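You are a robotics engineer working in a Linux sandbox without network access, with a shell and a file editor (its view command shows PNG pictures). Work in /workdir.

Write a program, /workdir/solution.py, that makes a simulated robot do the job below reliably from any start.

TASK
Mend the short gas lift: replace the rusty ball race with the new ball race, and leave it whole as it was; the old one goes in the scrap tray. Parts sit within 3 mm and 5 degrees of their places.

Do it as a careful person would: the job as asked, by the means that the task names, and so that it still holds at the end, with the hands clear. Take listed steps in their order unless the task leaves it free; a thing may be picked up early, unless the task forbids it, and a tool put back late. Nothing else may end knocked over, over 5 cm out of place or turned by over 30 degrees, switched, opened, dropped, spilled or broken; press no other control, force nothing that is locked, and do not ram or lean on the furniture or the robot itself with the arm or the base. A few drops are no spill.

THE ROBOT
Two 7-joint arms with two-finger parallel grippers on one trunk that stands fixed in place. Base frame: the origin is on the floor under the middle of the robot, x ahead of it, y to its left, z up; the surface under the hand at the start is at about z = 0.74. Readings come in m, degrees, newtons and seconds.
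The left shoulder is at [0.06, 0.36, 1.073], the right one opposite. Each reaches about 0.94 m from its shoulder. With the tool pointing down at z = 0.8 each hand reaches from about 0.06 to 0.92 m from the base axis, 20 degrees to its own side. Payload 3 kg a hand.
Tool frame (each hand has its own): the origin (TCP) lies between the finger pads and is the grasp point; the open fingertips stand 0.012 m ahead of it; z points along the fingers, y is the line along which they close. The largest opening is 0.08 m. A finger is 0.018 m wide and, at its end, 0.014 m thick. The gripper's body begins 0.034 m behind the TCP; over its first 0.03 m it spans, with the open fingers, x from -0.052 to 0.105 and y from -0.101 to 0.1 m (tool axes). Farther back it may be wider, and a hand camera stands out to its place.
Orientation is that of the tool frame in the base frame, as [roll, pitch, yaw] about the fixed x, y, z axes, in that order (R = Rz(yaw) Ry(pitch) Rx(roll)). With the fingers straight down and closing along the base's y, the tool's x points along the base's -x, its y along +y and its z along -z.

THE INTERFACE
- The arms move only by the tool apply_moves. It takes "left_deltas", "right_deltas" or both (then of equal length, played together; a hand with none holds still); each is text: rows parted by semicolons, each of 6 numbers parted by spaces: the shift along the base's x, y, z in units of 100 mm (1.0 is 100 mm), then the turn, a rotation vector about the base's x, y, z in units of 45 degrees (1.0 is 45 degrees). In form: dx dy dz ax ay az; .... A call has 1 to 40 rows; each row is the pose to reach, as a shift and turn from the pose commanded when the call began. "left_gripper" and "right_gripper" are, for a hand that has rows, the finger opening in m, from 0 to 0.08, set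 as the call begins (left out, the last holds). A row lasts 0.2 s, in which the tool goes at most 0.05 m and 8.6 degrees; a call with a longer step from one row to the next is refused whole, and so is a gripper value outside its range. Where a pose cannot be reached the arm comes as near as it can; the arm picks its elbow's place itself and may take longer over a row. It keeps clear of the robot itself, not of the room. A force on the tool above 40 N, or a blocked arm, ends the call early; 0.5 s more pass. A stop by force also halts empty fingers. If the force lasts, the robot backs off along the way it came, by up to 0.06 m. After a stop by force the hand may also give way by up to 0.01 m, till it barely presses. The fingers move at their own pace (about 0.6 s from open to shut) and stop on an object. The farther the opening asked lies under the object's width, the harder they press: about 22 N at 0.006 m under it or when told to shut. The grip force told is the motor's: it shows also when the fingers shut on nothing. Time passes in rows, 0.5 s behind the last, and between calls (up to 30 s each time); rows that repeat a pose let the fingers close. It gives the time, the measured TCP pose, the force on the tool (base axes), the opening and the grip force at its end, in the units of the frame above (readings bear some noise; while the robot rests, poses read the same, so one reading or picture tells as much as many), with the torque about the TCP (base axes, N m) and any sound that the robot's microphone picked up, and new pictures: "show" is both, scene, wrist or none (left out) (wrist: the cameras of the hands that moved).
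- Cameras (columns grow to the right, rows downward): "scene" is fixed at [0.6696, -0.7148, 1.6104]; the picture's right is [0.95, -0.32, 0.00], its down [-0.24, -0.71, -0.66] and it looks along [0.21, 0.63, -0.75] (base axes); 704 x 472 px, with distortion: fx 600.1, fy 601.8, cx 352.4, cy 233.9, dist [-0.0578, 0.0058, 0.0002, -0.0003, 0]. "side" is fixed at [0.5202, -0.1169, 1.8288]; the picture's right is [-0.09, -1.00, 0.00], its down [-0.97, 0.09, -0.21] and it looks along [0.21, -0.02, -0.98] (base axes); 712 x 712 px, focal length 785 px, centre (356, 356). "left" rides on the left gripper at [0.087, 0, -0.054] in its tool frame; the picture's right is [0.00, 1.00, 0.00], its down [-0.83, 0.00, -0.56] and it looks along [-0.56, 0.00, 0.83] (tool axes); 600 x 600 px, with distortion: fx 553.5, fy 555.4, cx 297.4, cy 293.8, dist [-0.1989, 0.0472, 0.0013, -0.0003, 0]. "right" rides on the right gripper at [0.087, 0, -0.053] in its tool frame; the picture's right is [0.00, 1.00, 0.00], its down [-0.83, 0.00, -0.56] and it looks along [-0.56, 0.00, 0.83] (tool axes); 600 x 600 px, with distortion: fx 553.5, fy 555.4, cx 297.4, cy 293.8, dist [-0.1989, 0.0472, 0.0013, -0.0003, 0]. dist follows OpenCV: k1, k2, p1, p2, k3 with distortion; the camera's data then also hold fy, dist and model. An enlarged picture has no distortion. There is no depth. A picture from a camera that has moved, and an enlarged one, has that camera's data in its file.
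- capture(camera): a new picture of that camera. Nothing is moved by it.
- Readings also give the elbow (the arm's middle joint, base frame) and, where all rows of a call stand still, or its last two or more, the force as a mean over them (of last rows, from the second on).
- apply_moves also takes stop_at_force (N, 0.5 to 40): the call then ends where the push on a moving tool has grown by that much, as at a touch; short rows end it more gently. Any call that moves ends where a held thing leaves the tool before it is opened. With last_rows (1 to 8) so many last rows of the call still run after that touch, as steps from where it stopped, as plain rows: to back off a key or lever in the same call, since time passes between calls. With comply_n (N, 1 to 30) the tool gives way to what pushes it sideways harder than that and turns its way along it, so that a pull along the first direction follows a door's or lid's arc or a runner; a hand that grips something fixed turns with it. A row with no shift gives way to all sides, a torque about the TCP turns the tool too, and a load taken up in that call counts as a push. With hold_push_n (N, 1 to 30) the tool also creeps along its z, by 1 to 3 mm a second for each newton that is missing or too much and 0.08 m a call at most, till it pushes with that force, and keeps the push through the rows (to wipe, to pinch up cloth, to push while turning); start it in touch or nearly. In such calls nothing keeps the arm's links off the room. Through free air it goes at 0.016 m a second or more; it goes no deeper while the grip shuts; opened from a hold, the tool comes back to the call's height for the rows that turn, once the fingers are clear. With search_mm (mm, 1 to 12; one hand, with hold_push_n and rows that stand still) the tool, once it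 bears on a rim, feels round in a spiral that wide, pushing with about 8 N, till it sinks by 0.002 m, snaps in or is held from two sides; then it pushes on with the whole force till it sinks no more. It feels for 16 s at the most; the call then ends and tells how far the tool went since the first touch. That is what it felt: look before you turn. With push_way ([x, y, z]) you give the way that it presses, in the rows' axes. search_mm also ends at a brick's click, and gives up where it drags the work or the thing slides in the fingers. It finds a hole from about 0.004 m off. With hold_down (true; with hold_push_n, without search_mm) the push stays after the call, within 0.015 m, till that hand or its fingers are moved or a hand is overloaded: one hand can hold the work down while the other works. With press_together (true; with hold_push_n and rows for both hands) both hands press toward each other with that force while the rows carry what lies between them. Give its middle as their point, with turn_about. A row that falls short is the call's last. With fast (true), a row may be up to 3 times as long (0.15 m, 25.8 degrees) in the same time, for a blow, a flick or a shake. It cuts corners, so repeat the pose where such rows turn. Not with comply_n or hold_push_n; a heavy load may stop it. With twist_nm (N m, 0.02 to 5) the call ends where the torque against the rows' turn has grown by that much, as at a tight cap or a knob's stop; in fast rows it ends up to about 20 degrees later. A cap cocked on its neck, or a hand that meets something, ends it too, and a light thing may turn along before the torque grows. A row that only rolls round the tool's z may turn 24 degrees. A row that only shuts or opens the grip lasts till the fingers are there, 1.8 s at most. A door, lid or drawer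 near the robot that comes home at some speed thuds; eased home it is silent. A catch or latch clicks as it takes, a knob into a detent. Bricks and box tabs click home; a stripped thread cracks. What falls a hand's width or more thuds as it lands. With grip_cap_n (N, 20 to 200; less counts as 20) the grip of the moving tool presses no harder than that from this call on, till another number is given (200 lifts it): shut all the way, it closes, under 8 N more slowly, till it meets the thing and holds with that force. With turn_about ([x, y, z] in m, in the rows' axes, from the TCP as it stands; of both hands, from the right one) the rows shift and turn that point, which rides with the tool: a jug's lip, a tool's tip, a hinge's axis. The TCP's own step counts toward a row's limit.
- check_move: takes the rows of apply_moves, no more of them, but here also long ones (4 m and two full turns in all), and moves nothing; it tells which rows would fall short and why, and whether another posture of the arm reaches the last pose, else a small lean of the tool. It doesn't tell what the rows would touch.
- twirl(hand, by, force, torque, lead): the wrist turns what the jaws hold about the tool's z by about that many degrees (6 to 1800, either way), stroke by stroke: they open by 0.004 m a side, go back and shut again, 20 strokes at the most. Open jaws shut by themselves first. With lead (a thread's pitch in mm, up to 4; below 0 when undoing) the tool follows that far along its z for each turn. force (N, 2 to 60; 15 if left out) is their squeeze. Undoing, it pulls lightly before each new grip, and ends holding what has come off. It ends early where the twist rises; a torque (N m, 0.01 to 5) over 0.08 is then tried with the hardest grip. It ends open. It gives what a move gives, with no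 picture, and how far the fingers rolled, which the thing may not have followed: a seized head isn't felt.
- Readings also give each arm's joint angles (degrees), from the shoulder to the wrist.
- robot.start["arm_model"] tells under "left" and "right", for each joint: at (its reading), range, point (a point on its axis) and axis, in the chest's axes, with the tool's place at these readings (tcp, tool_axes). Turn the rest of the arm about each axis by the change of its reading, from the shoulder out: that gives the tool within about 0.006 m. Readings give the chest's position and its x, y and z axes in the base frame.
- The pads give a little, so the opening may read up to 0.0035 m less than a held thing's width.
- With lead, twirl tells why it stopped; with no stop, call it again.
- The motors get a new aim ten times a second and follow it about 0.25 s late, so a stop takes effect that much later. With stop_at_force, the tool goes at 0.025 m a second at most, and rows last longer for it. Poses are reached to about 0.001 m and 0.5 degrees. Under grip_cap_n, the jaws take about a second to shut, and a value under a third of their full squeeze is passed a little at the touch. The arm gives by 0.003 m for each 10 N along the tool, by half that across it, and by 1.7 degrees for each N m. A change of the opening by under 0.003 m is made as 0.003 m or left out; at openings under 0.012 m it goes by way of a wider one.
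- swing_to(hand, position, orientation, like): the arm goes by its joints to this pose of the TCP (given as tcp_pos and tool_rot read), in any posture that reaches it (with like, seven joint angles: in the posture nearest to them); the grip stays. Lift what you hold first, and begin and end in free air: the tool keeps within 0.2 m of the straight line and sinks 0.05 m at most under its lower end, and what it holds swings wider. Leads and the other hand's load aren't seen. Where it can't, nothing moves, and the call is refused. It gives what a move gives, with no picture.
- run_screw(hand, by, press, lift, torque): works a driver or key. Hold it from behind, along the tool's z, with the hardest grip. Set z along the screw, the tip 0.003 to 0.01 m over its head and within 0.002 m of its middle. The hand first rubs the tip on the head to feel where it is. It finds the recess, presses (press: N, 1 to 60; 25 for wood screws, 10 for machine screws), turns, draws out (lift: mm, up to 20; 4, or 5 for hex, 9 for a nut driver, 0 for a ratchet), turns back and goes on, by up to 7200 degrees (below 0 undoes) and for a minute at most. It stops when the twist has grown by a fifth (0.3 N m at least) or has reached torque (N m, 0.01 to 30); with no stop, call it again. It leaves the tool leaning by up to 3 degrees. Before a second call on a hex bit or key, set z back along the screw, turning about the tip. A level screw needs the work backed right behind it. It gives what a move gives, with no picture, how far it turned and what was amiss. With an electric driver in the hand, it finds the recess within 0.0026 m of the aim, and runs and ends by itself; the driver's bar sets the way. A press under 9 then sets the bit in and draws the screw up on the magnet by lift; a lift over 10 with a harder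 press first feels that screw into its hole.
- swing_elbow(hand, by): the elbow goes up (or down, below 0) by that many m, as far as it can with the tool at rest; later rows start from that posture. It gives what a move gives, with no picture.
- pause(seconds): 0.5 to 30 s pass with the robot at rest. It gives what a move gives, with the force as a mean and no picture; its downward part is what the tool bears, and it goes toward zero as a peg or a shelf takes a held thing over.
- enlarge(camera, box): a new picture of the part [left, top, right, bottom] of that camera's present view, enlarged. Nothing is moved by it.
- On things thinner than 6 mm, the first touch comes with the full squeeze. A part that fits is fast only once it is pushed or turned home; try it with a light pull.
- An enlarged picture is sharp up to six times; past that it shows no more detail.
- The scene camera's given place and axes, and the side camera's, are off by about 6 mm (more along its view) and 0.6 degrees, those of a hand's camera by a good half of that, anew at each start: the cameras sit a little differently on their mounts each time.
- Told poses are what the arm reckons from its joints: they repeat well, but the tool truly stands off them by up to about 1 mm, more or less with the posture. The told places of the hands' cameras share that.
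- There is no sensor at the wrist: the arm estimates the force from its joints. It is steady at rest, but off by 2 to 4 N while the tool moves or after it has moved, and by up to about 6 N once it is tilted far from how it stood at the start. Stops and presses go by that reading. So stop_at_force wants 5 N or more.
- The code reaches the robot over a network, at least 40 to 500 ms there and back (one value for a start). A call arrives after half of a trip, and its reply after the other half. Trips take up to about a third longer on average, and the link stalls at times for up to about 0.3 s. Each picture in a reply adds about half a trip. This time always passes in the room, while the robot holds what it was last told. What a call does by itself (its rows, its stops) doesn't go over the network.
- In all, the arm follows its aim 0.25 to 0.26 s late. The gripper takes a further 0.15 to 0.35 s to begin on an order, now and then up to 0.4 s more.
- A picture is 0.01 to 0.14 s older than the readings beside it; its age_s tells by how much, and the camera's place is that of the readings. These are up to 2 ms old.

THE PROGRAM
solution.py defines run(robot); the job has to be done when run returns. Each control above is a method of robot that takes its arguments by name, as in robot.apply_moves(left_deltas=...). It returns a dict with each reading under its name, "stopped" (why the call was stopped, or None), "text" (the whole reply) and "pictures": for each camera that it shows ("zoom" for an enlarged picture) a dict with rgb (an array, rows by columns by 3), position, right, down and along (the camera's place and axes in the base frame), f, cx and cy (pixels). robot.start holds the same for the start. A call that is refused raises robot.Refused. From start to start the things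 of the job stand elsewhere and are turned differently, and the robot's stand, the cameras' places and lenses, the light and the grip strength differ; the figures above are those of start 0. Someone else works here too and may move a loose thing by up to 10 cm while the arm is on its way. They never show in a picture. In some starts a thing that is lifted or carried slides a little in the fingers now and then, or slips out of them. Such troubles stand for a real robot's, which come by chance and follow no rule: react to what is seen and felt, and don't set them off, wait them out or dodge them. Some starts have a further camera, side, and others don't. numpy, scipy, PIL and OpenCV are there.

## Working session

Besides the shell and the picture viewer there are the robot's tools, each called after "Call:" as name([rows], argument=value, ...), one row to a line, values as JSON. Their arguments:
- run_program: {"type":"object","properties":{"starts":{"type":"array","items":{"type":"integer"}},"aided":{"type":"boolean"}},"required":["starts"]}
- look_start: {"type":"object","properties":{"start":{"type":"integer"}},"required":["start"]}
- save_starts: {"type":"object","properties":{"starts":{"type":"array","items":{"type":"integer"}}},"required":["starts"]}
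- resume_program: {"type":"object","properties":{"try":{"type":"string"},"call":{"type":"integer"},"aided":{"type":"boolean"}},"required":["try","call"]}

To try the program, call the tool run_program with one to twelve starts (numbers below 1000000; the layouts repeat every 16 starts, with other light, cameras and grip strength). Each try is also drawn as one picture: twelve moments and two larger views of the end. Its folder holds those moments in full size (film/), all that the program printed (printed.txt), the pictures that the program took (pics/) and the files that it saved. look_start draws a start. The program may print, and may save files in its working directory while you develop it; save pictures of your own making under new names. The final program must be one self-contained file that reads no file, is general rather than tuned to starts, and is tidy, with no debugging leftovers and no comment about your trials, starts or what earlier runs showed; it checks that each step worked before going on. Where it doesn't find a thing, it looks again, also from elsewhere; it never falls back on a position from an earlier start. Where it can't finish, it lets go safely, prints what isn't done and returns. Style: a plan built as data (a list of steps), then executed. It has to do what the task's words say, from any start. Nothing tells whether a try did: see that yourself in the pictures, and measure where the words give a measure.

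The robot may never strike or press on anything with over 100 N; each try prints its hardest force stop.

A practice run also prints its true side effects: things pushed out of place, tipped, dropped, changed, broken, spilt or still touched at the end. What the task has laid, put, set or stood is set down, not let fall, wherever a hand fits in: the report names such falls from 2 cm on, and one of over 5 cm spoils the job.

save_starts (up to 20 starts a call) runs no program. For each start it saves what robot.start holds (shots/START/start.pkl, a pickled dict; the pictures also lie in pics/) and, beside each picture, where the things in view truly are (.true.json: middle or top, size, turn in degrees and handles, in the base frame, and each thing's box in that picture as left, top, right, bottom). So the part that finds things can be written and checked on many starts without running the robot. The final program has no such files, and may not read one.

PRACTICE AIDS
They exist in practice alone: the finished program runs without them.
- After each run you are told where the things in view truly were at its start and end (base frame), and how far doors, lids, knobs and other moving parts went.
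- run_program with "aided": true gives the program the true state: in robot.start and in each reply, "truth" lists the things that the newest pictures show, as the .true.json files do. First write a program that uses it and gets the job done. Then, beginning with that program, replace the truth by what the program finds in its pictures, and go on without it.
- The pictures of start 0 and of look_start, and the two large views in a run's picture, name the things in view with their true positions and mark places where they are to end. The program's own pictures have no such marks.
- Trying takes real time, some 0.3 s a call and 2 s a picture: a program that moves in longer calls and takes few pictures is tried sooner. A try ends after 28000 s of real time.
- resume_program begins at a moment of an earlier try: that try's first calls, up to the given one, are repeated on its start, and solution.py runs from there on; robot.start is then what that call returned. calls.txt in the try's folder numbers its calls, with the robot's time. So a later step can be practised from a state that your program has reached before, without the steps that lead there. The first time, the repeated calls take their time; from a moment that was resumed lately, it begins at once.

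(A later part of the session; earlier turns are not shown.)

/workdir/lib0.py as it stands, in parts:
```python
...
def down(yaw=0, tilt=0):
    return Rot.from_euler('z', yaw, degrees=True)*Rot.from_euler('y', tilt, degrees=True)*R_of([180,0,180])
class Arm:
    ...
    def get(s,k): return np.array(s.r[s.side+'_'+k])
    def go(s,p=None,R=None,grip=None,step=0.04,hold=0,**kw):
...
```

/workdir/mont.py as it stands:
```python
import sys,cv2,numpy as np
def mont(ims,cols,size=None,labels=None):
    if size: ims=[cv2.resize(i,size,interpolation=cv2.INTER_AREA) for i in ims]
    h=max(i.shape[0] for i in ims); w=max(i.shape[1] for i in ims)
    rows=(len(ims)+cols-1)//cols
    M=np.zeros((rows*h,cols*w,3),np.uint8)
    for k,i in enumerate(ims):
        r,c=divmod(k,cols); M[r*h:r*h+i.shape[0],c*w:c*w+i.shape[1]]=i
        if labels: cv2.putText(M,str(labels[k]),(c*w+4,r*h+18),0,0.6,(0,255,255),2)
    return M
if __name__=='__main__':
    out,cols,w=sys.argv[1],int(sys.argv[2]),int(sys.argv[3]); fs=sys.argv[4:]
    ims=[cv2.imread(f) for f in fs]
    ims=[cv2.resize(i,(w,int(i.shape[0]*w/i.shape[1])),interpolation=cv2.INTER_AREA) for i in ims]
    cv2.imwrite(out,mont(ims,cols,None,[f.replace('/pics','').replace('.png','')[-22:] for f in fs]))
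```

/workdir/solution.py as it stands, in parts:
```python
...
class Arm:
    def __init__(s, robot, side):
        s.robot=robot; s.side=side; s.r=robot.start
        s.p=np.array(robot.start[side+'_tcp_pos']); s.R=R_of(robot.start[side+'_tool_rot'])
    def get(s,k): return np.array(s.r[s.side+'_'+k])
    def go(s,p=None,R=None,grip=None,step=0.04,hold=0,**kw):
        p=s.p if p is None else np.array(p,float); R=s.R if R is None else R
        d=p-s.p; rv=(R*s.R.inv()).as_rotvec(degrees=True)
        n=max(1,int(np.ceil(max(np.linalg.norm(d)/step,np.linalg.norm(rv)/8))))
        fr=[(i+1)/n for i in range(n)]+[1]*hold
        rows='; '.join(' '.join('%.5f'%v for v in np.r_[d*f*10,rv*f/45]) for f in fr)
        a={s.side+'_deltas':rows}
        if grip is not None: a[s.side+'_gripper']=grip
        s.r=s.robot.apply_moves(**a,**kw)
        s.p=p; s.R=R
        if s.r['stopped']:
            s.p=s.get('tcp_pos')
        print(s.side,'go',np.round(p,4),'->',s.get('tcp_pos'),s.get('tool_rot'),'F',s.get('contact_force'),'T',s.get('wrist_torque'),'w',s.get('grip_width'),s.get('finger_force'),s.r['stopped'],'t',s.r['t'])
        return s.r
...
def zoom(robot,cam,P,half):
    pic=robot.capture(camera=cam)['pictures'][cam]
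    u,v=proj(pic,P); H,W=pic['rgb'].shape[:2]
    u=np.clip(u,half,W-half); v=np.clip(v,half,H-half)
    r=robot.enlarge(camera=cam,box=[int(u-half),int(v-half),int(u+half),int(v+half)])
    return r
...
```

Call:
run_program(starts=[0], aided=true)

```text
start 0: the program ran to its end; ended at 77 s after 66 calls; force stops 0; side effects: none; picture: runs/004_start0/film.png
truly, at the start (base frame, m): ball race middle [0.882, -0.292, 0.752], turned 151.0 degrees; outer tube middle [0.665, -0.125, 0.852], turned -90.0 degrees; thrust washer middle [0.665, -0.125, 0.908], turned -90.0 degrees; retaining cap middle [0.665, -0.125, 0.92], turned -90.0 degrees; scrap tray top [0.725, 0.075, 0.744], turned -90.0 degrees
truly, at the end (base frame, m): rubber buffer middle [0.665, -0.125, 0.867], turned -90.0 degrees; thrust washer middle [0.665, -0.125, 0.882], turned -90.0 degrees; ball race middle [0.882, -0.292, 0.752], turned 151.0 degrees; thrust washer middle [0.665, -0.125, 0.897], turned -90.0 degrees; outer tube middle [0.78, -0.421, 0.793], turned -90.0 degrees; thrust washer middle [0.719, -0.402, 0.743], turned -90.0 degrees; retaining cap middle [0.66, -0.402, 0.747], turned -90.0 degrees; rusty ball race middle [0.665, -0.125, 0.89], turned -90.0 degrees; scrap tray top [0.725, 0.075, 0.744], turned -90.0 degrees; scrap tray middle [0.725, 0.075, 0.753], turned -90.0 degrees; folded orange t-shirt middle [0.777, 0.419, 0.769], turned -89.0 degrees; folded orange t-shirt middle [0.772, 0.422, 0.749], turned -91.0 degrees
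-90.0, 'tilt': 0, 'foot_top_z': [0.74, 0.755]}
     {'name': 'rusty ball race', 'centre': [0.665, -0.125, 0.89], 'size': [0.026, 0.026, 0.008], 'yaw': -90.0, 'tilt': 0, 'foot_top_z': [0.886, 0.894]}
     {'name': 'scrap tray', 'top': [0.725, 0.075, 0.744], 'size': [0.1, 0.076], 'yaw': -90.0}
     {'name': 'scrap tray', 'centre': [0.725, 0.075, 0.753], 'size': [0.11, 0.085, 0.026], 'yaw': -90.0, 'tilt': 0, 'foot_top_z': [0.74, 0.766]}
     {'name': 'folded orange t-shirt', 'centre': [0.777, 0.419, 0.769], 'size': [0.286, 0.372, 0.02], 'yaw': -89.0, 'tilt': 0, 'foot_top_z': [0.756, 0.781]}
     {'name': 'folded orange t-shirt', 'centre': [0.772, 0.422, 0.749], 'size': [0.286, 0.372, 0.02], 'yaw': -91.0, 'tilt': 0, 'foot_top_z': [0.736, 0.762]}
     {'name': 'rubber buffer', 'centre': [0.665, -0.125, 0.867], 'size': [0.024, 0.024, 0.024], 'yaw': -90.0, 'tilt': 0, 'foot_top_z': [0.855, 0.879]}
     {'name': 'thrust washer', 'centre': [0.665, -0.125, 0.882], 'size': [0.027, 0.027, 0.007], 'yaw': -90.0, 'tilt': 0, 'foot_top_z': [0.879, 0.886]}
     {'name': 'ball race', 'centre': [0.882, -0.292, 0.752], 'size': [0.026, 0.026, 0.008], 'yaw': 151.0, 'tilt': 0, 'foot_top_z': [0.748, 0.756]}
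     {'name': 'thrust washer', 'centre': [0.665, -0.125, 0.897], 'size': [0.027, 0.027, 0.007], 'yaw': -90.0, 'tilt': 0, 'foot_top_z': [0.894, 0.901]}
     {'name': 'outer tube', 'centre': [0.78, -0.421, 0.793], 'size': [0.05, 0.05, 0.106], 'yaw': -90.0, 'tilt': 0, 'foot_top_z': [0.74, 0.845]}
     {'name': 'thrust washer', 'centre': [0.719, -0.402, 0.743], 'size': [0.027, 0.027, 0.007], 'yaw': -90.0, 'tilt': 0, 'foot_top_z': [0.74, 0.747]}
     {'name': 'retaining cap', 'centre': [0.66, -0.402, 0.747], 'size': [0.022, 0.022, 0.015], 'yaw': -90.0, 'tilt': 0, 'foot_top_z': [0.74, 0.755]}
     {'name': 'rusty ball race', 'centre': [0.665, -0.125, 0.89], 'size': [0.026, 0.026, 0.008], 'yaw': -90.0, 'tilt': 0, 'foot_top_z': [0.886, 0.894]}
     {'name': 'scrap tray', 'top': [0.725, 0.075, 0.744], 'size': [0.1, 0.076], 'yaw': -90.0}
     {'name': 'scrap tray', 'centre': [0.725, 0.075, 0.753], 'size': [0.11, 0.085, 0.026], 'yaw': -90.0, 'tilt': 0, 'foot_top_z': [0.74, 0.766]}
     {'name': 'folded orange t-shirt', 'centre': [0.777, 0.419, 0.769], 'size': [0.286, 0.372, 0.02], 'yaw': -89.0, 'tilt': 0, 'foot_top_z': [0.756, 0.781]}
     {'name': 'folded orange t-shirt', 'centre': [0.772, 0.422, 0.749], 'size': [0.286, 0.372, 0.02], 'yaw': -91.0, 'tilt': 0, 'foot_top_z': [0.736, 0.762]}
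```

```bash
cd /workdir; P=runs/004_start0/pics; grep -v "^     {" runs/004_start0/printed.txt | grep -v "^left_\|^chest\|^\[\]\|^right_\|^right joints" | cut -c1-220; python3 mont.py v/b.png 4 450 $P/*zoom.png
```

```text
right go [ 0.665 -0.125  1.   ] -> [ 0.6645 -0.1241  0.9998] [-179.8    0.  -179.8] F [-0.5  0.2  1. ] T [0.03 0.15 0.01] w 0.04 0.1 None t 2.0
left go [0.665 0.1   1.06 ] -> [0.6645 0.1001 1.0605] [179.9  39.9  89.8] F [1.4 0.7 1.6] T [-0.16  0.35 -0.41] w 0.0801 0.1 None t 5.3
left go [0.665 0.06  0.93 ] -> [0.6654 0.0601 0.9296] [-179.9   39.8   90.1] F [2.1 1.3 1. ] T [-0.12  0.32 -0.47] w 0.0801 0.0 None t 6.8
right go [ 0.665 -0.125  0.927] -> [ 0.6649 -0.125   0.9266] [ 180.     0.1 -179.8] F [-1.5  0.6 -0.2] T [ 0.03 -0.04  0.09] w 0.04 0.0 None t 8.3
right go [ 0.665 -0.125  0.927] -> [ 0.6649 -0.124   0.9267] [ 180.     0.1 -179.8] F [-1.2  3.1  0. ] T [ 0.   -0.18 -0.01] w 0.0213 22.0 None t 10.5
right go [ 0.665 -0.125  0.929] -> [ 0.6649 -0.124   0.9267] [ 180.     0.1 -179.8] F [ 1.4  4.2 -4. ] T [ 0.02 -0.21 -0.02] w 0.0213 22.3 None t 11.7
right go [ 0.665 -0.125  0.931] -> [ 0.6648 -0.124   0.9267] [ 179.9    0.  -179.8] F [ 2.8  4.9 -7.9] T [ 0.06 -0.23 -0.03] w 0.0213 22.1 None t 12.9
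right go [ 0.665 -0.125  0.933] -> [ 0.6648 -0.1241  0.9267] [-180.    -0.1 -179.8] F [  4.2   5.4 -11.3] T [ 0.05 -0.22 -0.04] w 0.0213 22.0 None t 14.2
right go [ 0.665 -0.125  0.935] -> [ 0.6644 -0.1252  0.9349] [ 180.     0.1 -179.8] F [-0.8  1.1 -0.1] T [-0.09 -0.03  0.14] w 0.0213 22.2 None t 15.4
['heard: pop']
right go [ 0.665 -0.125  0.937] -> [ 0.6645 -0.125   0.9368] [ 180.     0.1 -179.8] F [-0.7  0.8 -0.9] T [-0.2   0.04  0.16] w 0.0213 21.6 None t 16.6
right go [ 0.665 -0.125  0.939] -> [ 0.6642 -0.1251  0.9389] [ 180.     0.1 -179.8] F [-0.7  0.7 -1. ] T [-0.11 -0.04  0.1 ] w 0.0213 22.2 None t 17.8
right go [ 0.665 -0.125  0.941] -> [ 0.6645 -0.1251  0.941 ] [ 180.     0.1 -179.8] F [-0.6  0.7 -1. ] T [-0.19 -0.16 -0.07] w 0.0213 21.8 None t 19.1
right go [ 0.665 -0.125  0.943] -> [ 0.6643 -0.1253  0.9428] [ 180.     0.1 -179.8] F [-0.3  0.6 -1.1] T [-0.02 -0.28 -0.04] w 0.0213 22.1 None t 20.3
right go [ 0.665 -0.125  0.958] -> [ 0.6653 -0.1248  0.9578] [ 180.     0.1 -179.8] F [-0.7  0.5 -0.3] T [-0.02 -0.07  0.14] w 0.0213 21.5 None t 21.5
right go [ 0.66  -0.4    0.958] -> [ 0.6599 -0.4     0.9581] [179.9   0.  179.9] F [-1.2  1.4  0. ] T [-0.1  -0.13 -0.02] w 0.0213 22.2 None t 24.3
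right go [ 0.66  -0.4    0.764] -> [ 0.6599 -0.4003  0.7647] [179.9   0.2 179.9] F [-1.   0.9 -0.5] T [ 0.06 -0.11  0.13] w 0.0213 21.9 None t 25.9
right go [ 0.66 -0.4   0.75] -> [ 0.6597 -0.4     0.7541] [179.9   0.  179.9] F [-0.2  0.3 -0.7] T [-0.07 -0.01  0.22] w 0.0213 22.4 stopped in row 5 (right hand): the force on the tool changed by as much as was asked; t
t: 27.7
stopped in row 5 (right hand): the force on the tool changed by as much as was asked; the commanded pose now lies on the row's line, as far along as the tool got
right go [ 0.6597 -0.4     0.7541] -> [ 0.6598 -0.4     0.7541] [179.9   0.  179.9] F [-0.3  0.3 -0.7] T [-0.07 -0.02  0.21] w 0.0334 0.2 None t 29.4
right go [ 0.6597 -0.4     0.7941] -> [ 0.6598 -0.4003  0.7935] [179.9   0.  179.9] F [-0.4  2.1  0.6] T [-0.26 -0.11  0.06] w 0.0334 0.0 None t 30.5
right go [ 0.66 -0.4   0.98] -> [ 0.6598 -0.3996  0.9791] [180.    0.  179.8] F [-1.8  1.   0.3] T [ 0.03 -0.35 -0.02] w 0.0334 0.1 None t 32.5
right go [ 0.665 -0.125  0.98 ] -> [ 0.666  -0.1262  0.9798] [179.9   0.1 179.8] F [-0.5  0.3 -0.5] T [ 0.16 -0.07  0.1 ] w 0.0405 0.0 None t 35.3
right go [ 0.665 -0.125  0.918] -> [ 0.6652 -0.1251  0.9178] [179.9   0.1 179.8] F [-0.2  1.1  0.7] T [-0.1  -0.2   0.19] w 0.0405 0.0 None t 37.5
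right go [ 0.665 -0.125  0.918] -> [ 0.6652 -0.1247  0.9179] [179.9   0.1 179.8] F [0.1 3.5 0.9] T [-0.11 -0.2   0.14] w 0.0262 21.6 None t 39.7
right go [ 0.665 -0.125  0.955] -> [ 0.6656 -0.125   0.9555] [179.9   0.1 179.8] F [-1.   1.3 -0.6] T [-0.12 -0.12 -0.19] w 0.0262 21.7 None t 41.9
right go [ 0.72  -0.4    0.955] -> [ 0.7206 -0.3994  0.9552] [179.9   0.1 179.9] F [-0.4  1.2 -0.7] T [-0.06  0.03  0.12] w 0.0262 21.7 None t 44.9
right go [ 0.72  -0.4    0.763] -> [ 0.7206 -0.4004  0.7627] [179.9   0.1 179.8] F [0.8 0.6 0.5] T [-0.02  0.    0.13] w 0.0262 21.7 None t 46.7
right go [ 0.72  -0.4    0.749] -> [ 0.7205 -0.4003  0.753 ] [179.9   0.1 179.8] F [0.7 1.  1.5] T [-0.12 -0.05  0.11] w 0.0262 22.1 stopped in row 5 (right hand): the force on the tool changed by as much as was asked; t
t: 48.6
stopped in row 5 (right hand): the force on the tool changed by as much as was asked; the commanded pose now lies on the row's line, as far along as the tool got
right go [ 0.7205 -0.4003  0.753 ] -> [ 0.7205 -0.4003  0.753 ] [179.9   0.  179.8] F [0.9 1.  1.3] T [-0.12 -0.07  0.12] w 0.0383 0.0 None t 50.4
right go [ 0.7205 -0.4003  0.793 ] -> [ 0.7206 -0.4004  0.7924] [179.9   0.  179.8] F [-1.4  0.   0.2] T [-0.12  0.01  0.15] w 0.0383 0.0 None t 51.4
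right go [ 0.72 -0.4   0.98] -> [ 0.7193 -0.4     0.9796] [180.    0.1 179.8] F [-1.1  1.5 -1.3] T [-0.2  -0.23  0.17] w 0.0383 0.0 None t 53.5
right go [ 0.665 -0.125  0.98 ] -> [ 0.6652 -0.125   0.9794] [ 180.    0. -180.] F [-1.   0.  -0.4] T [-0.16 -0.12  0.31] w 0.0801 0.0 None t 55.8
right go [ 0.665 -0.125  0.895] -> [ 0.6649 -0.1248  0.8946] [ 179.8    0.  -179.9] F [-0.7  1.4 -0.9] T [-0.14  0.02  0.07] w 0.0801 0.1 None t 57.5
right go [ 0.665 -0.125  0.895] -> [ 0.6647 -0.1245  0.8947] [ 179.8    0.  -179.9] F [-0.7  1.7 -0.7] T [-0.18 -0.01  0.03] w 0.0499 22.0 None t 59.7
right go [ 0.665 -0.125  1.035] -> [ 0.6648 -0.1251  1.0348] [ 179.9    0.  -179.9] F [-0.3 -0.5 -2.6] T [ 0.06 -0.02  0.01] w 0.0499 21.7 None t 63.1
right go [ 0.78  -0.42   1.035] -> [ 0.78   -0.4201  1.0344] [ 180.     0.  -179.9] F [-0.2  1.5 -1.3] T [-0.22 -0.18  0.12] w 0.0499 22.2 None t 65.9
right go [ 0.78  -0.42   0.846] -> [ 0.7797 -0.4196  0.8462] [-179.8    0.3 -180. ] F [-0.1  0.1 -1.5] T [ 0.04 -0.04 -0.02] w 0.0499 22.0 None t 67.5
right go [ 0.78  -0.42   0.832] -> [ 0.7801 -0.4196  0.8355] [-179.9    0.1 -180. ] F [-0.4  0.1 -0.1] T [0.08 0.02 0.2 ] w 0.0499 22.3 stopped in row 5 (right hand): the force on the tool changed by as much as was asked
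t: 69.4
stopped in row 5 (right hand): the force on the tool changed by as much as was asked; the commanded pose now lies on the row's line, as far along as the tool got
right go [ 0.7801 -0.4196  0.8355] -> [ 0.7801 -0.4196  0.8356] [-179.9    0.1 -180. ] F [-0.3  0.1  0.3] T [ 0.05 -0.02  0.19] w 0.062 0.0 None t 71.2
right go [ 0.7801 -0.4196  0.8755] -> [ 0.7798 -0.4196  0.8753] [-179.9    0.1 -180. ] F [0.2 1.4 0.9] T [-0.25  0.02  0.02] w 0.062 0.1 None t 72.2
right go [ 0.78 -0.42  0.98] -> [ 0.78   -0.4199  0.9792] [-179.9    0.  -180. ] F [ 0.4  0.7 -0.9] T [-0.12  0.03  0.01] w 0.062 0.1 None t 73.9
right go [ 0.665 -0.125  0.96 ] -> [ 0.6645 -0.1243  0.9598] [-179.7    0.2  180. ] F [-0.4  0.8  0.4] T [-0.03 -0.23  0.19] w 0.04 0.0 None t 76.1
```

View /workdir/v/b.png

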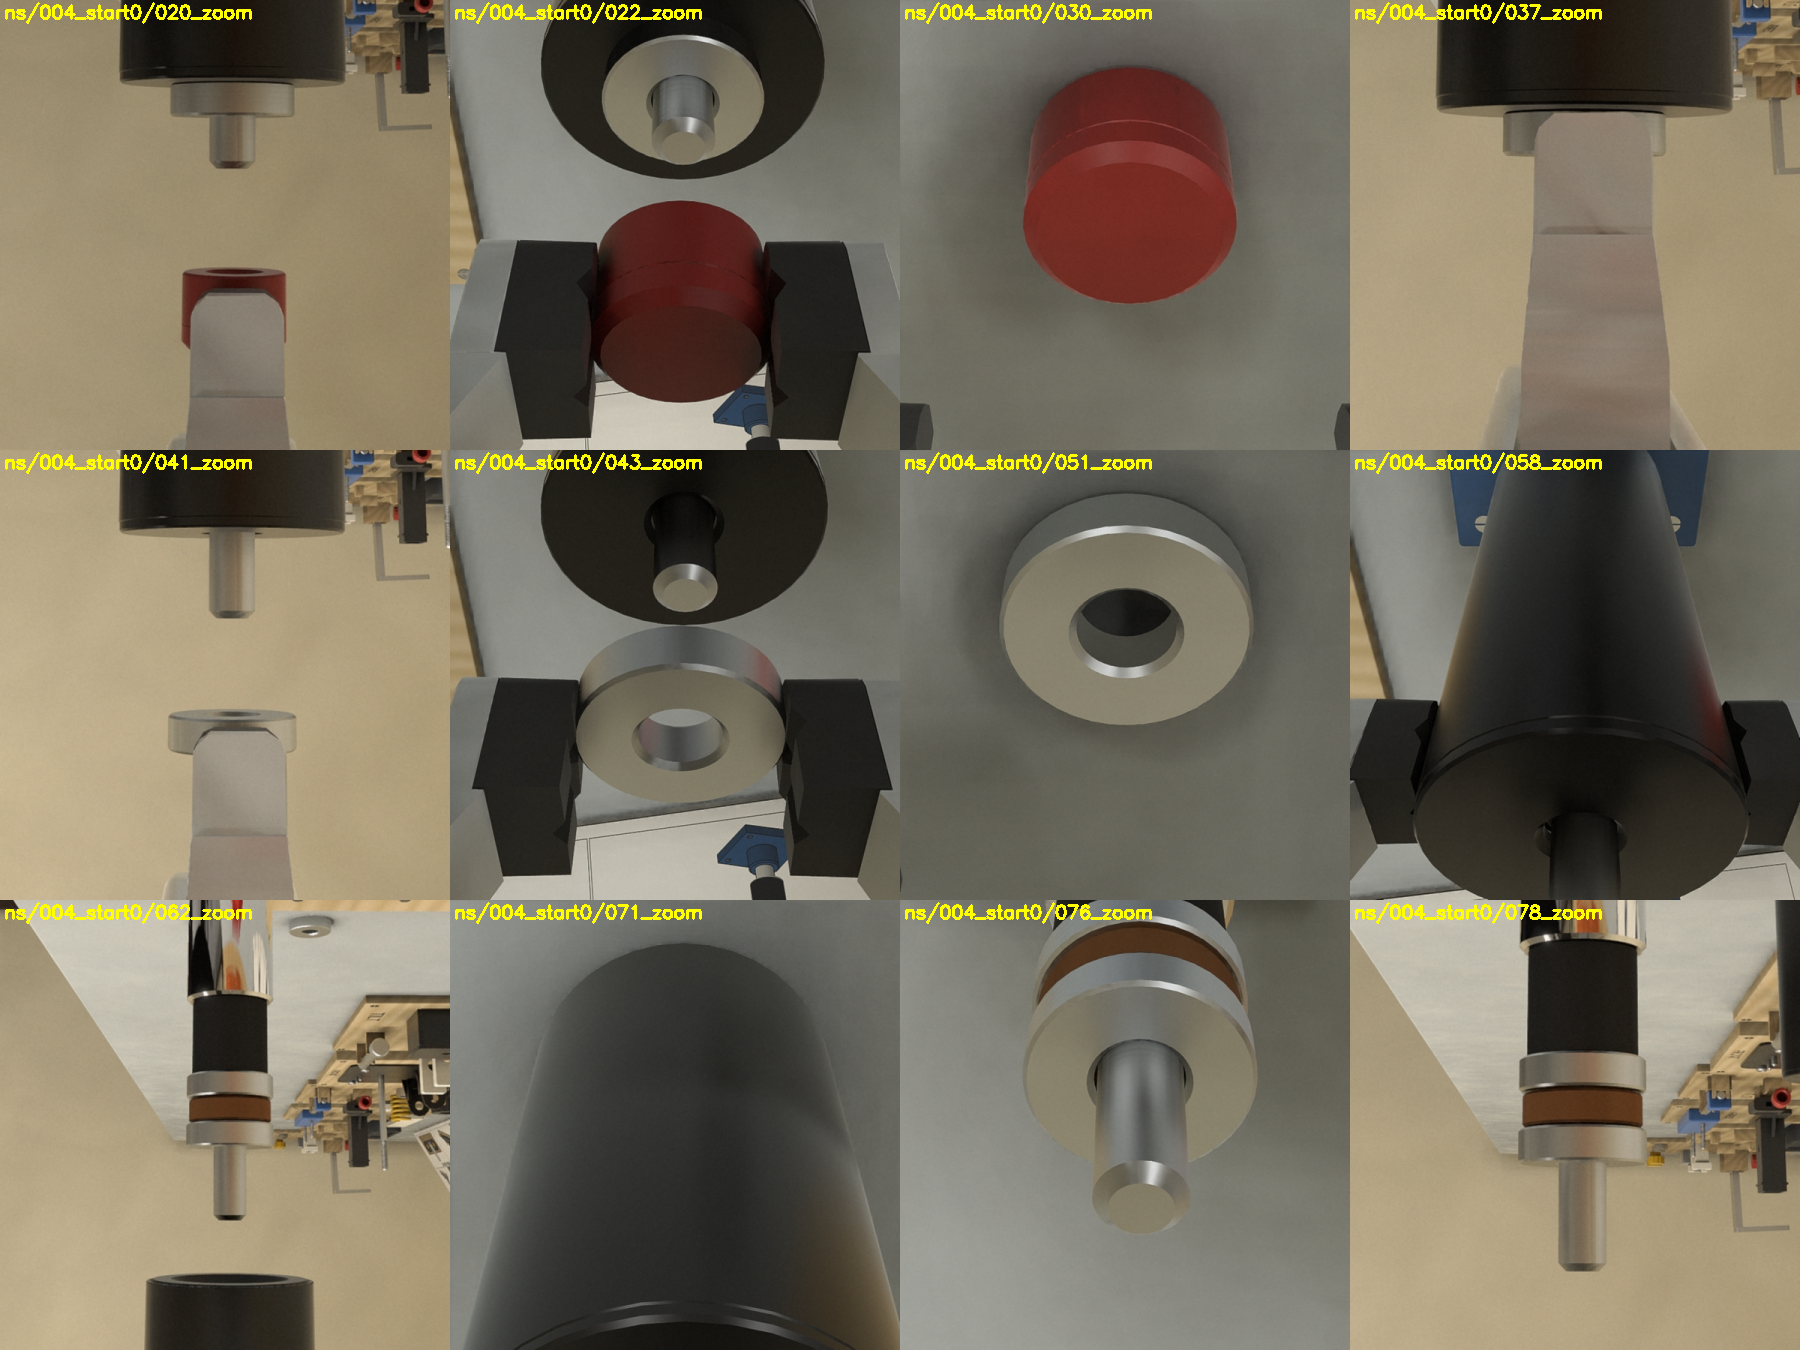

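```bash
cd /workdir; cat lib0.py > solution.py; cat >> solution.py <<'E'
def run(robot):
    R=Arm(robot,'right'); L=Arm(robot,'left')
    g=np.array([0.62,-0.30,1.0])
    R.go(g,down(0),grip=0.04)
    L.go([0.60,0.15,1.10],Rot.from_euler('z',-90,degrees=True)*down(0,-56))
    L.go([0.56,0.15,1.11])
    robot.capture(camera='left')
    R.go(g,down(90))
    robot.capture(camera='left')
    R.go(g,down(0))
    rng=np.random.default_rng(0)
    for k in range(6):
        tgt=g+rng.uniform(-0.05,0.05,3)
        R.go(tgt,hold=0)
        for j in range(4):
            e=tgt-R.get('tcp_pos')
            print('   err',np.round(e*1000,1))
            R.go(R.p+e,hold=0 if k<3 else 2)
        robot.pause(seconds=2); r=robot.capture(camera='scene') if 0 else robot.pause(seconds=0.5); print(r['right_tcp_pos'],r['right_contact_force'])
E
```

```text
(no output)
```

Call:
run_program(starts=[0])

```text
start 0: the program ran to its end; ended at 66 s after 49 calls; force stops 0; side effects: none; picture: runs/005_start0/film.png
truly, at the start (base frame, m): ball race middle [0.882, -0.292, 0.752], turned 151.0 degrees; outer tube middle [0.665, -0.125, 0.852], turned -90.0 degrees; thrust washer middle [0.665, -0.125, 0.908], turned -90.0 degrees; retaining cap middle [0.665, -0.125, 0.92], turned -90.0 degrees; scrap tray top [0.725, 0.075, 0.744], turned -90.0 degrees
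truly, at the end (base frame, m): ball race middle [0.882, -0.292, 0.752], turned 151.0 degrees; outer tube middle [0.665, -0.125, 0.852], turned -90.0 degrees; thrust washer middle [0.665, -0.125, 0.908], turned -90.0 degrees; retaining cap middle [0.665, -0.125, 0.92], turned -90.0 degrees; scrap tray top [0.725, 0.075, 0.744], turned -90.0 degrees; scrap tray middle [0.725, 0.075, 0.753], turned -90.0 degrees
1]
right go [ 0.6627 -0.2686  0.9491] -> [ 0.6628 -0.2683  0.9498] [-180.     0.  -179.8] F [-0.4  1.  -0.2] T [0.06 0.   0.29] w 0.04 0.0 None t 39.0
   err [ 0.7 -0.1  0.5]
right go [ 0.6634 -0.2687  0.9496] -> [ 0.6637 -0.2685  0.9497] [-180.     0.  -179.8] F [-0.6  1.1 -0.3] T [-0.09 -0.11  0.22] w 0.04 0.1 None t 40.2
   err [-0.2  0.1  0.6]
right go [ 0.6632 -0.2687  0.9502] -> [ 0.6639 -0.2682  0.9508] [-180.     0.  -179.8] F [-0.5  1.2 -0.3] T [-0.18 -0.23  0.16] w 0.04 0.0 None t 41.4
   err [-0.4 -0.2 -0.5]
right go [ 0.6628 -0.2689  0.9497] -> [ 0.6632 -0.2682  0.95  ] [-180.     0.  -179.8] F [-0.5  1.  -0.4] T [-0.06 -0.15  0.  ] w 0.04 0.1 None t 42.6
[0.6632, -0.2682, 0.95] [-0.5, 1.0, -0.4]
right go [ 0.6557 -0.3466  1.023 ] -> [ 0.6563 -0.3462  1.0233] [-180.     0.  -179.8] F [-1.2  1.4 -0.2] T [-0.03 -0.22 -0.01] w 0.04 0.0 None t 47.6
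   err [-0.6 -0.4 -0.3]
right go [ 0.6552 -0.3471  1.0226] -> [ 0.6552 -0.3464  1.023 ] [-179.9    0.  -179.9] F [-1.1  1.1  0.4] T [-0.04 -0.14  0.14] w 0.04 0.0 None t 48.8
   err [ 0.5 -0.2 -0. ]
right go [ 0.6557 -0.3473  1.0226] -> [ 0.6561 -0.3476  1.0229] [-179.9    0.  -179.9] F [-1.4  1.1  0.2] T [-0.22 -0.14  0.07] w 0.04 0.1 None t 50.0
   err [-0.4  1.   0.1]
right go [ 0.6554 -0.3464  1.0227] -> [ 0.6554 -0.3463  1.023 ] [-179.9    0.  -179.9] F [-1.5  1.   0. ] T [-0.15 -0.17  0.16] w 0.04 0.1 None t 51.3
   err [ 0.3 -0.3 -0. ]
right go [ 0.6557 -0.3467  1.0226] -> [ 0.6553 -0.3463  1.0229] [-179.9    0.  -179.9] F [-1.5  1.   0. ] T [-0.14 -0.17  0.17] w 0.04 0.0 None t 52.5
[0.6553, -0.3463, 1.0229] [-1.5, 1.0, 0.0]
right go [ 0.5876 -0.2637  1.0041] -> [ 0.5869 -0.2631  1.0042] [-179.8    0.1 -179.9] F [-0.5  0.1  0.2] T [0.11 0.   0.1 ] w 0.04 0.0 None t 57.5
   err [ 0.7 -0.6 -0.1]
right go [ 0.5882 -0.2643  1.0041] -> [ 0.5884 -0.2639  1.0045] [-179.9    0.  -179.8] F [-0.5  0.5  0. ] T [ 0.04 -0.01  0.05] w 0.04 0.0 None t 58.7
   err [-0.8  0.2 -0.4]
right go [ 0.5874 -0.264   1.0037] -> [ 0.5875 -0.2636  1.0046] [-179.9    0.  -179.8] F [ 0.   0.7 -0.2] T [0.07 0.08 0.2 ] w 0.04 0.1 None t 59.9
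   err [ 0.1 -0.1 -0.5]
right go [ 0.5875 -0.2641  1.0033] -> [ 0.5875 -0.2636  1.0039] [-179.9    0.  -179.8] F [-0.1  0.8 -0.2] T [-0.06  0.09  0.2 ] w 0.04 0.0 None t 61.1
   err [ 0.1 -0.1  0.2]
right go [ 0.5875 -0.2642  1.0035] -> [ 0.5875 -0.2636  1.004 ] [-179.9    0.  -179.8] F [-0.1  0.8 -0.2] T [-0.06  0.09  0.2 ] w 0.04 0.0 None t 62.3
[0.5875, -0.2636, 1.004] [-0.1, 0.9, -0.3]
```

```bash
cd /workdir; P=runs/005_start0/pics; grep "err" runs/005_start0/printed.txt | head -14; cat > cam.py <<'E'
import json,cv2,numpy as np
def load(f):
    p=json.load(open(f.replace('.png','.json')))
    for k in ('position','right','down','along','dist'):
        if k in p: p[k]=np.array(p[k],float)
    p['rgb']=cv2.imread(f)[:,:,::-1].copy()
    return p
def proj(pic,P):
    d=np.array(P)-pic['position']; z=d@pic['along']; x=d@pic['right']/z; y=d@pic['down']/z
    k=pic.get('dist',np.zeros(5)); r2=x*x+y*y; g=1+k[0]*r2+k[1]*r2*r2
    xd=x*g+2*k[2]*x*y+k[3]*(r2+2*x*x); yd=y*g+k[2]*(r2+2*y*y)+2*k[3]*x*y
    return np.stack([pic['cx']+pic['f']*xd,pic['cy']+pic.get('fy',pic['f'])*yd],-1)
def rect(pic,o,ex,ey,nx,ny):
    i,j=np.meshgrid(np.arange(nx),np.arange(ny))
    P=np.array(o)+i[...,None]*np.array(ex)+j[...,None]*np.array(ey)
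    uv=proj(pic,P).astype(np.float32)
    return cv2.remap(pic['rgb'],uv[...,0],uv[...,1],cv2.INTER_LINEAR)
E
python3 - <<'E'
from cam import *
import glob
fs=sorted(glob.glob('runs/005_start0/pics/*_left.png'))[1:]
out=[]
for f in fs:
    p=load(f)
    im=rect(p,[0.62-0.2,-0.30,1.32],[0.0005,0,0],[0,0,-0.0005],720,720)[:,:,::-1].copy()
    for k in range(0,720,40):
        cv2.line(im,(k,0),(k,719),(0,255,0) if k!=400 else (0,0,255),1); cv2.line(im,(0,k),(719,k),(0,255,0) if k!=640 else (0,0,255),1)
    out.append(im)
cv2.imwrite('v/a.png',np.hstack(out))
E
```

```text
   err [ 0.7 -0.  -0.4]
   err [-0.8 -0.4  0.4]
   err [0.4 0.2 0.2]
   err [-0.5  0.2 -0. ]
   err [-0.   0.   0.8]
   err [ 0.2 -0.3 -1. ]
   err [ 0.2  0.  -0. ]
   err [ 0.2  0.  -0.1]
   err [ 0.1 -0.4 -0.3]
   err [-0.1 -0.3  0.1]
   err [-0.1 -0.3  0.1]
   err [ 0.2  0.8 -0.1]
   err [-0.8 -0.2 -1.1]
   err [ 0.7 -0.1  0.5]
```

View /workdir/v/a.png

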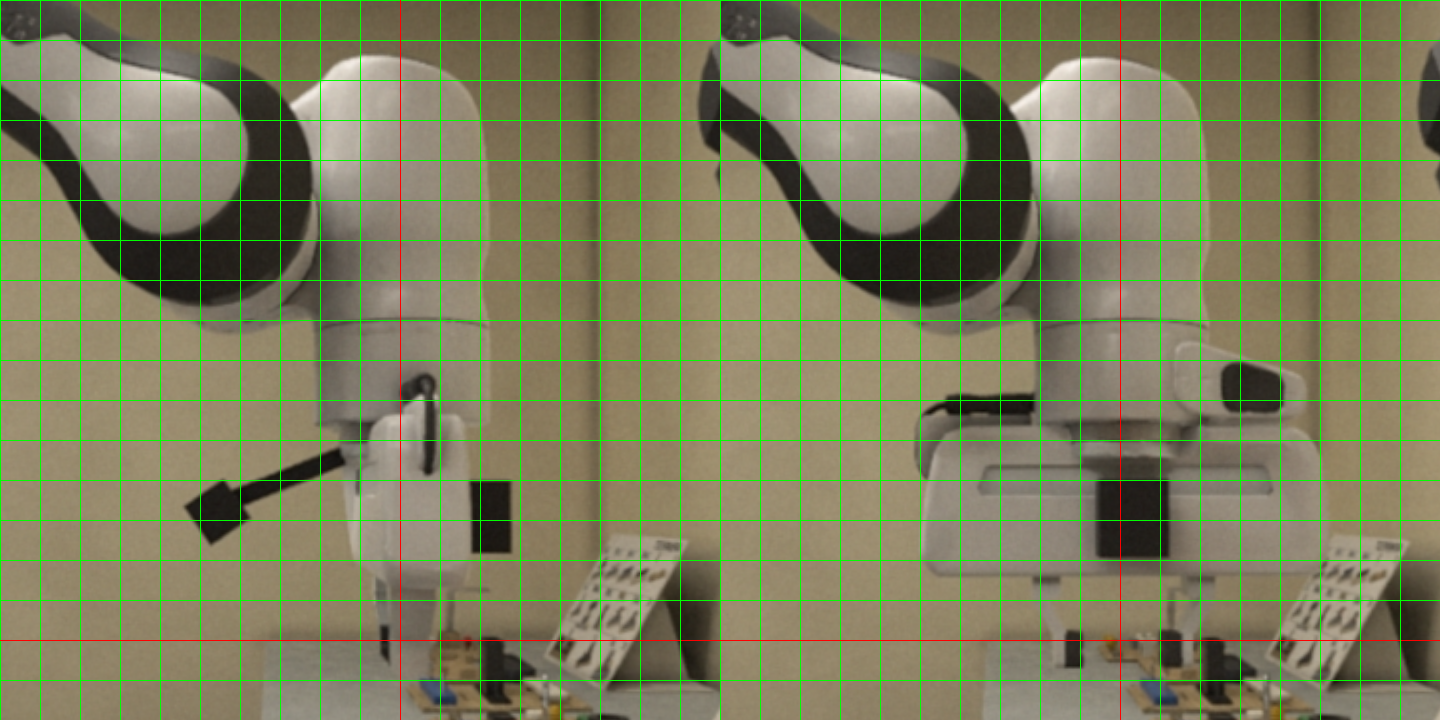

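```bash
cd /workdir; cat > aided1.py <<'E'
import numpy as np, cv2, pickle
from scipy.spatial.transform import Rotation as Rot
np.set_printoptions(suppress=True,linewidth=200,precision=4)
UP=np.array([0,0,1.])
def R_of(rpy): return Rot.from_euler('xyz', rpy, degrees=True)
def down(yaw=0, tilt=0):
    return Rot.from_euler('z', yaw, degrees=True)*Rot.from_euler('y', -tilt, degrees=True)*R_of([180,0,180])
LOG=[]
class Lost(Exception): pass
class Arm:
    def __init__(s, robot, side):
        s.robot=robot; s.side=side; s.r=robot.start
        s.p=np.array(robot.start[side+'_tcp_pos']); s.R=R_of(robot.start[side+'_tool_rot'])
        s.home=np.array([0.45,0.36 if side=='left' else -0.40,1.15]); s.sh=np.array([0.06,0.36 if side=='left' else -0.36,1.073]); s.holding=False
    def get(s,k): return np.array(s.r[s.side+'_'+k])
    def go(s,p=None,R=None,grip=None,step=0.035,hold=0,tag='',**kw):
        p=s.p if p is None else np.array(p,float); R=s.R if R is None else R
        d=p-s.p; rv=(R*s.R.inv()).as_rotvec(degrees=True)
        n=max(1,int(np.ceil(max(np.linalg.norm(d)/step,np.linalg.norm(rv)/8))))
        fr=[(i+1)/n for i in range(n)]+[1]*hold
        rows='; '.join(' '.join('%.5f'%v for v in np.r_[d*f*10,rv*f/45]) for f in fr)
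        a={s.side+'_deltas':rows}
        if grip is not None: a[s.side+'_gripper']=float(grip)
        s.r=s.robot.apply_moves(**a,**kw)
        p0=s.p; s.p=p; s.R=R
        m=s.get('tcp_pos')
        if s.r['stopped'] and np.linalg.norm(d)>1e-6:
            u=d/np.linalg.norm(d); s.p=p0+u*((m-p0)@u)
        if np.linalg.norm(m-s.p)>0.004 and not tag.startswith('pull'): s.p=m; s.R=R_of(s.get('tool_rot'))
        extra={k:v for k,v in s.r.items() if not k.startswith(('left_','right_','chest','right joints','left joints')) and k not in('text','t','truth','pictures','stopped')}
        print('%6.1f'%s.r['t'],s.side[0],tag,p,'e',(m-p)*1000,'F',s.get('contact_force'),'w',s.get('grip_width'),s.get('finger_force'),(s.r['stopped'] or '')[:110],extra or '')
        if s.holding and s.get('grip_width')<0.015:
            print('LOST'); s.holding=False; raise Lost()
        return s.r
    def look(s,P,half,label):
        base=s.robot.start['pictures'][s.side]
        R0=R_of(s.robot.start[s.side+'_tool_rot']); p0=np.array(s.robot.start[s.side+'_tcp_pos'])
        q=R0.apply(s.R.inv().apply(np.array(P)-s.p))+p0
        u,v=proj(base,q); d=(q-base['position'])@base['along']
        half=int(np.clip(base['f']*half/d,50,300))
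        u=int(np.clip(u,half,600-half)); v=int(np.clip(v,half,600-half))
        r=s.robot.enlarge(camera=s.side,box=[u-half,v-half,u+half,v+half]) if half<300 else s.robot.capture(camera=s.side)
        pic=r['pictures'].get('zoom') or r['pictures'][s.side]
        pic=dict(pic); pic['rgb']=cv2.imencode('.png',pic['rgb'])[1]
        LOG.append(dict(label=label,side=s.side,pic=pic,truth=r['truth'],tcp=s.get('tcp_pos'),rot=s.get('tool_rot'),w=float(s.get('grip_width')),t=s.r['t'],P=np.array(P)))
        return r
def proj(pic,P):
    d=np.array(P)-pic['position']; x=d@pic['right']/(d@pic['along']); y=d@pic['down']/(d@pic['along'])
    k=pic.get('dist',np.zeros(5)); r2=x*x+y*y; g=1+k[0]*r2+k[1]*r2*r2
    return np.array([pic['cx']+pic['f']*x*g,pic['cy']+pic.get('fy',pic['f'])*y*g])
def thing(r,name,near=None):
    c=[o for o in r['truth'] if o['name']==name]
    if not c: return None
    pos=lambda o:np.array(o.get('centre',o.get('top')))
    if near is not None: c.sort(key=lambda o:np.linalg.norm(pos(o)-near))
    o=dict(c[0]); o['p']=pos(o); return o
PARTS={'cap':('retaining cap',0.022,0.015,0.913,0.0135),'top':('thrust washer',0.027,0.007,0.905,0.0135),'tube':('outer tube',0.05,0.106,0.799,0.100),
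 'upper':('thrust washer',0.027,0.007,0.894,0.0135),'rusty':('rusty ball race',0.026,0.008,0.886,0.0137),'new':('ball race',0.026,0.008,0.886,0.0137)}
def radial(a,p): return np.degrees(np.arctan2(p[1]-a.sh[1],p[0]-a.sh[0]))
def wrist_dist(a,p,R):
    z=R.apply([0,0,1]); c=p-0.207*z; d=a.sh-c; ax=d@z; rad=np.linalg.norm(d-ax*z)
    return np.hypot(ax,rad-0.088)
def tilt_for(a,pts):
    for t in range(0,24,2):
        if all(wrist_dist(a,np.array(p),down(y,t))<0.705 for p,y in pts): return t
    return 22
def run(robot):
    try: job(robot)
    except Lost:
        robot.pause(seconds=3)
        for c in ('scene','side'):
            r=robot.capture(camera=c)
            for o in r['truth']: print('   ',o['name'],o.get('centre'),o.get('tilt'))
    finally: pickle.dump(LOG,open('log.pkl','wb'))
def job(robot):
    R=Arm(robot,'right'); L=Arm(robot,'left')
    g=thing(robot.start,'outer tube')['p']*[1,1,0]
    where={'new':thing(robot.start,'ball race')['p']-[0,0,0.004]}
    L.go(L.home,down(0)); 
    spots={'cap':[0.64,g[1]-0.20],'top':[0.64,g[1]-0.26],'upper':[0.64,g[1]-0.32],'tube':[0.78,g[1]-0.33]}
    def hover(a,p,Rr,z=0.975,grip=None):
        z=max(z,0.975)
        if a.p[2]<z-0.001: a.go([a.p[0],a.p[1],z],tag='up')
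        a.go([p[0],p[1],max(z,min(a.p[2],1.05))],Rr,tag='over',grip=grip)
    def take(a,k,foot,yaw,tilt,onrod):
        name,D,H,_,gz=PARTS[k]; gz+=0.009*np.sin(np.radians(tilt))*0.6*(k!='tube')
        Rr=down(yaw,tilt)
        hover(a,foot,Rr,grip=min(0.08,D+(0.02 if onrod or k!='new' else 0.012)))
        for it in range(4):
            a.go(foot+UP*(max(gz,H)+(0.04 if not onrod else max(0.04,0.955-foot[2]-gz))),tag='look')
            r=a.look(foot+UP*H/2,0.3,('wide',k,onrod))
            o=thing(r,name,foot+UP*H/2)
            if o is None or np.linalg.norm(o['p'][:2]-foot[:2])>0.02:
                if o is None: o=thing(robot.capture(camera='side'),name,foot+UP*H/2)
                print('MOVED',k,foot,o['p']); foot=o['p']-UP*H/2; hover(a,foot,Rr); continue
            a.look(foot+UP*H*(0.5 if k!='tube' else 1),D*1.0,('near',k,onrod)); break
        if not onrod: foot=np.r_[o['p'][:2],o['p'][2]-H/2]; print('   part',k,o['p'],o['tilt'])
        a.go(foot+UP*(gz+0.012),tag='approach',step=0.02)
        a.go(foot+UP*gz,stop_at_force=8,step=0.004,tag='down')
        a.go(grip=0,hold=4,tag='close')
        a.holding=True
        a.look(a.p+UP*(H-gz)*(0.5 if k!='tube' else 1),0.036,('gripped',k,onrod))
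        if k=='cap' and onrod:
            for i in range(14):
                r=a.go(a.p+UP*0.0015,tag='pull')
                if 'heard' in r: break
        if onrod: a.go([a.p[0],a.p[1],0.924+gz+0.016],step=0.008,tag='off')
        else: a.go(a.p+UP*0.03,step=0.01,tag='lift')
        r=a.look(a.p+UP*(H-gz)*(0.5 if k!='tube' else 1),0.036,('held',k,onrod)); rel(a,r,k,gz)
        return gz
    def rel(a,r,k,gz):
        name,D,H,_,_=PARTS[k]
        o=thing(r,name,a.p+UP*(H/2-gz))
        if o: print('   REL',k,(o['p']-UP*H/2+UP*gz-a.get('tcp_pos'))*1000,'tilt',o['tilt']); return o['p']-UP*H/2-a.get('tcp_pos')
        return -UP*gz
    def put(a,k,foot,yaw,tilt,gz):
        name,D,H,_,_=PARTS[k]
        hover(a,foot,down(yaw,tilt),z=0.924+gz+0.016)
        a.go(foot+UP*(gz+0.02),tag='lower')
        r=a.look(a.p+UP*(H-gz)*(0.5 if k!='tube' else 1),0.036,('held2',k,False)); rel(a,r,k,gz)
        a.go(foot+UP*(gz-0.004),stop_at_force=6,step=0.004,tag='set')
        a.holding=False
        a.go(grip=min(0.08,D+0.014),hold=2,tag='open')
        a.go(a.p+UP*0.04,step=0.015,tag='rise')
    def fit(a,k,yaw,tilt,gz):
        name,D,H,seat,_=PARTS[k]
        hover(a,g,down(yaw,tilt),z=0.924+gz+0.016)
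        a.go(g+UP*(0.924+gz+0.016),tag='above')
        r=a.look(g+UP*(0.935 if k!='tube' else 1.045),0.036,('held3',k,True)); off=rel(a,r,k,gz)
        if k=='tube': a.go(g-off*[1,1,0]+UP*(seat+gz+0.03),stop_at_force=10,step=0.005,tag='thread')
        else: a.go(g-off*[1,1,0]+UP*(0.924+gz+0.004),step=0.005,tag='align')
        a.go([a.p[0],a.p[1],seat+gz-0.003],stop_at_force=10,step=0.003,tag='seat')
        if k=='cap':
            for i in range(10):
                r=a.go(a.p-UP*0.0015,tag='pull in')
                if 'heard' in r or a.get('contact_force')[2]>30: break
            a.go(a.get('tcp_pos'),tag='relax')
        a.holding=False
        a.go(grip=min(0.08,D+0.02),hold=2,tag='open')
        a.go(g+UP*0.965,step=0.015,tag='rise')
        r=a.look(g+UP*0.91,0.04,('fitted',k,True)); o=thing(r,name,g+UP*(seat+H/2)); print('   FITTED',k,o and (o['p']-g-UP*(seat+H/2))*1000,o and o['tilt'])
    for k in ('cap','top','tube','upper'):
        name,D,H,seat,gz=PARTS[k]; s=np.r_[spots[k],0.74]
        y=radial(R,g)*0.5; t=tilt_for(R,[(g+UP*(0.94+gz),y),(g+UP*0.98,y),(s+UP*gz,0)])
        print('== take',k,y,t)
        gz=take(R,k,g+UP*seat,y,t,True); put(R,k,s,0,t,gz); where[k]=s
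    R.go([R.p[0],R.p[1],1.0]); R.go(R.home,down(0))
    tr=thing(robot.capture(camera='side'),'scrap tray')['p']; tr[2]=0.744
    y=radial(L,g); y2=radial(L,tr) if tr[1]-g[1]>0.15 else -60; t=tilt_for(L,[(g+UP*0.98,y),(tr,y2)])
    print('== rusty',y,y2,t)
    gz=take(L,'rusty',g+UP*0.886,y,t,True)
    tr2=thing(robot.capture(camera='side'),'scrap tray')['p']; tr2[2]=0.744; print('tray',tr,tr2)
    put(L,'rusty',tr2,y2,t,gz); L.look(tr2,0.3,('tray','rusty',False))
    L.go([L.p[0],L.p[1],1.0]); L.go(L.home,down(0))
    for k in ('new','upper','tube','top','cap'):
        name,D,H,seat,gz=PARTS[k]; s=where[k]; y=radial(R,g)*0.5; y2=0
        if k=='new':
            o=thing(robot.capture(camera='side'),name); print('new',s,o['p']); s=o['p']-UP*0.004
            pins=np.array([[g[0]+dx,g[1]+dy] for dx in (0.054,0.109,0.164,0.219) for dy in (-0.138,-0.194)])
            def score(yy):
                c,sn=np.cos(np.radians(yy)),np.sin(np.radians(yy)); d=pins-s[:2]; a_=np.abs(d@[c,sn]); b_=np.abs(d@[-sn,c])
                cl=np.hypot(np.maximum(a_-0.009,0),np.maximum(np.abs(b_-0.024)-0.011,0)).min()-0.004
                d=g[:2]-s[:2]; a_=d@[c,sn]; b_=abs(d@[-sn,c]); c2=np.hypot(max(abs(a_+0.02)-0.08,0),max(b_-0.1,0))-0.015
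                return min(cl,0.004)*1000*10+min(c2,0.02)*5000-abs(yy-radial(R,s))*0.1
            y2=max(range(-80,90,5),key=score)
        t=tilt_for(R,[(g+UP*(0.94+gz),y),(g+UP*0.98,y),(s+UP*gz,y2),(s*[1,1,0]+UP*0.98,y2)])
        print('== fit',k,y2,y,t)
        gz=take(R,k,s,y2,t,False); fit(R,k,y,t,gz)
    R.go([R.p[0],R.p[1],1.0]); R.go(R.home,down(0))
E
python3 - <<'E'
from cam import *
p=load('shots/0/pics/000_right.png')
im=rect(p,[0.60,-0.05,0.753],[0,-0.0005,0],[0.0005,0,0],700,760)[:,:,::-1].copy()
for k in range(0,760,100):
    cv2.line(im,(k,0),(k,759),(0,255,0),1); cv2.line(im,(0,k),(699,k),(0,255,0),1)
cv2.imwrite('v/a.png',im)
E
cp aided1.py solution.py
```

```text
(no output)
```

View /workdir/v/a.png

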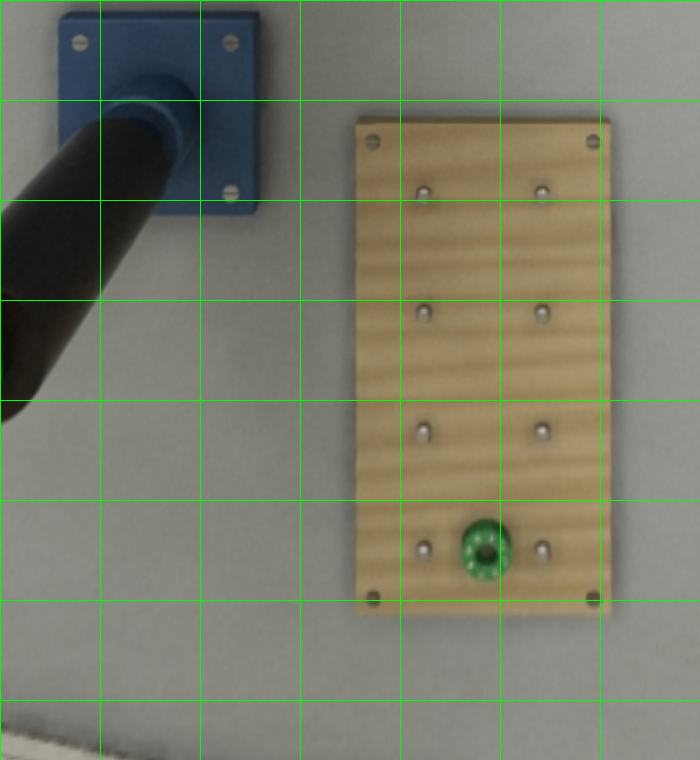

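```bash
cd /workdir; sed -i 's/for dx in (0.054,0.109,0.164,0.219) for dy in (-0.138,-0.194)/for dx in (0.038,0.098,0.158,0.218) for dy in (-0.135,-0.195)/' aided1.py; cp aided1.py solution.py
```

```text
(no output)
```

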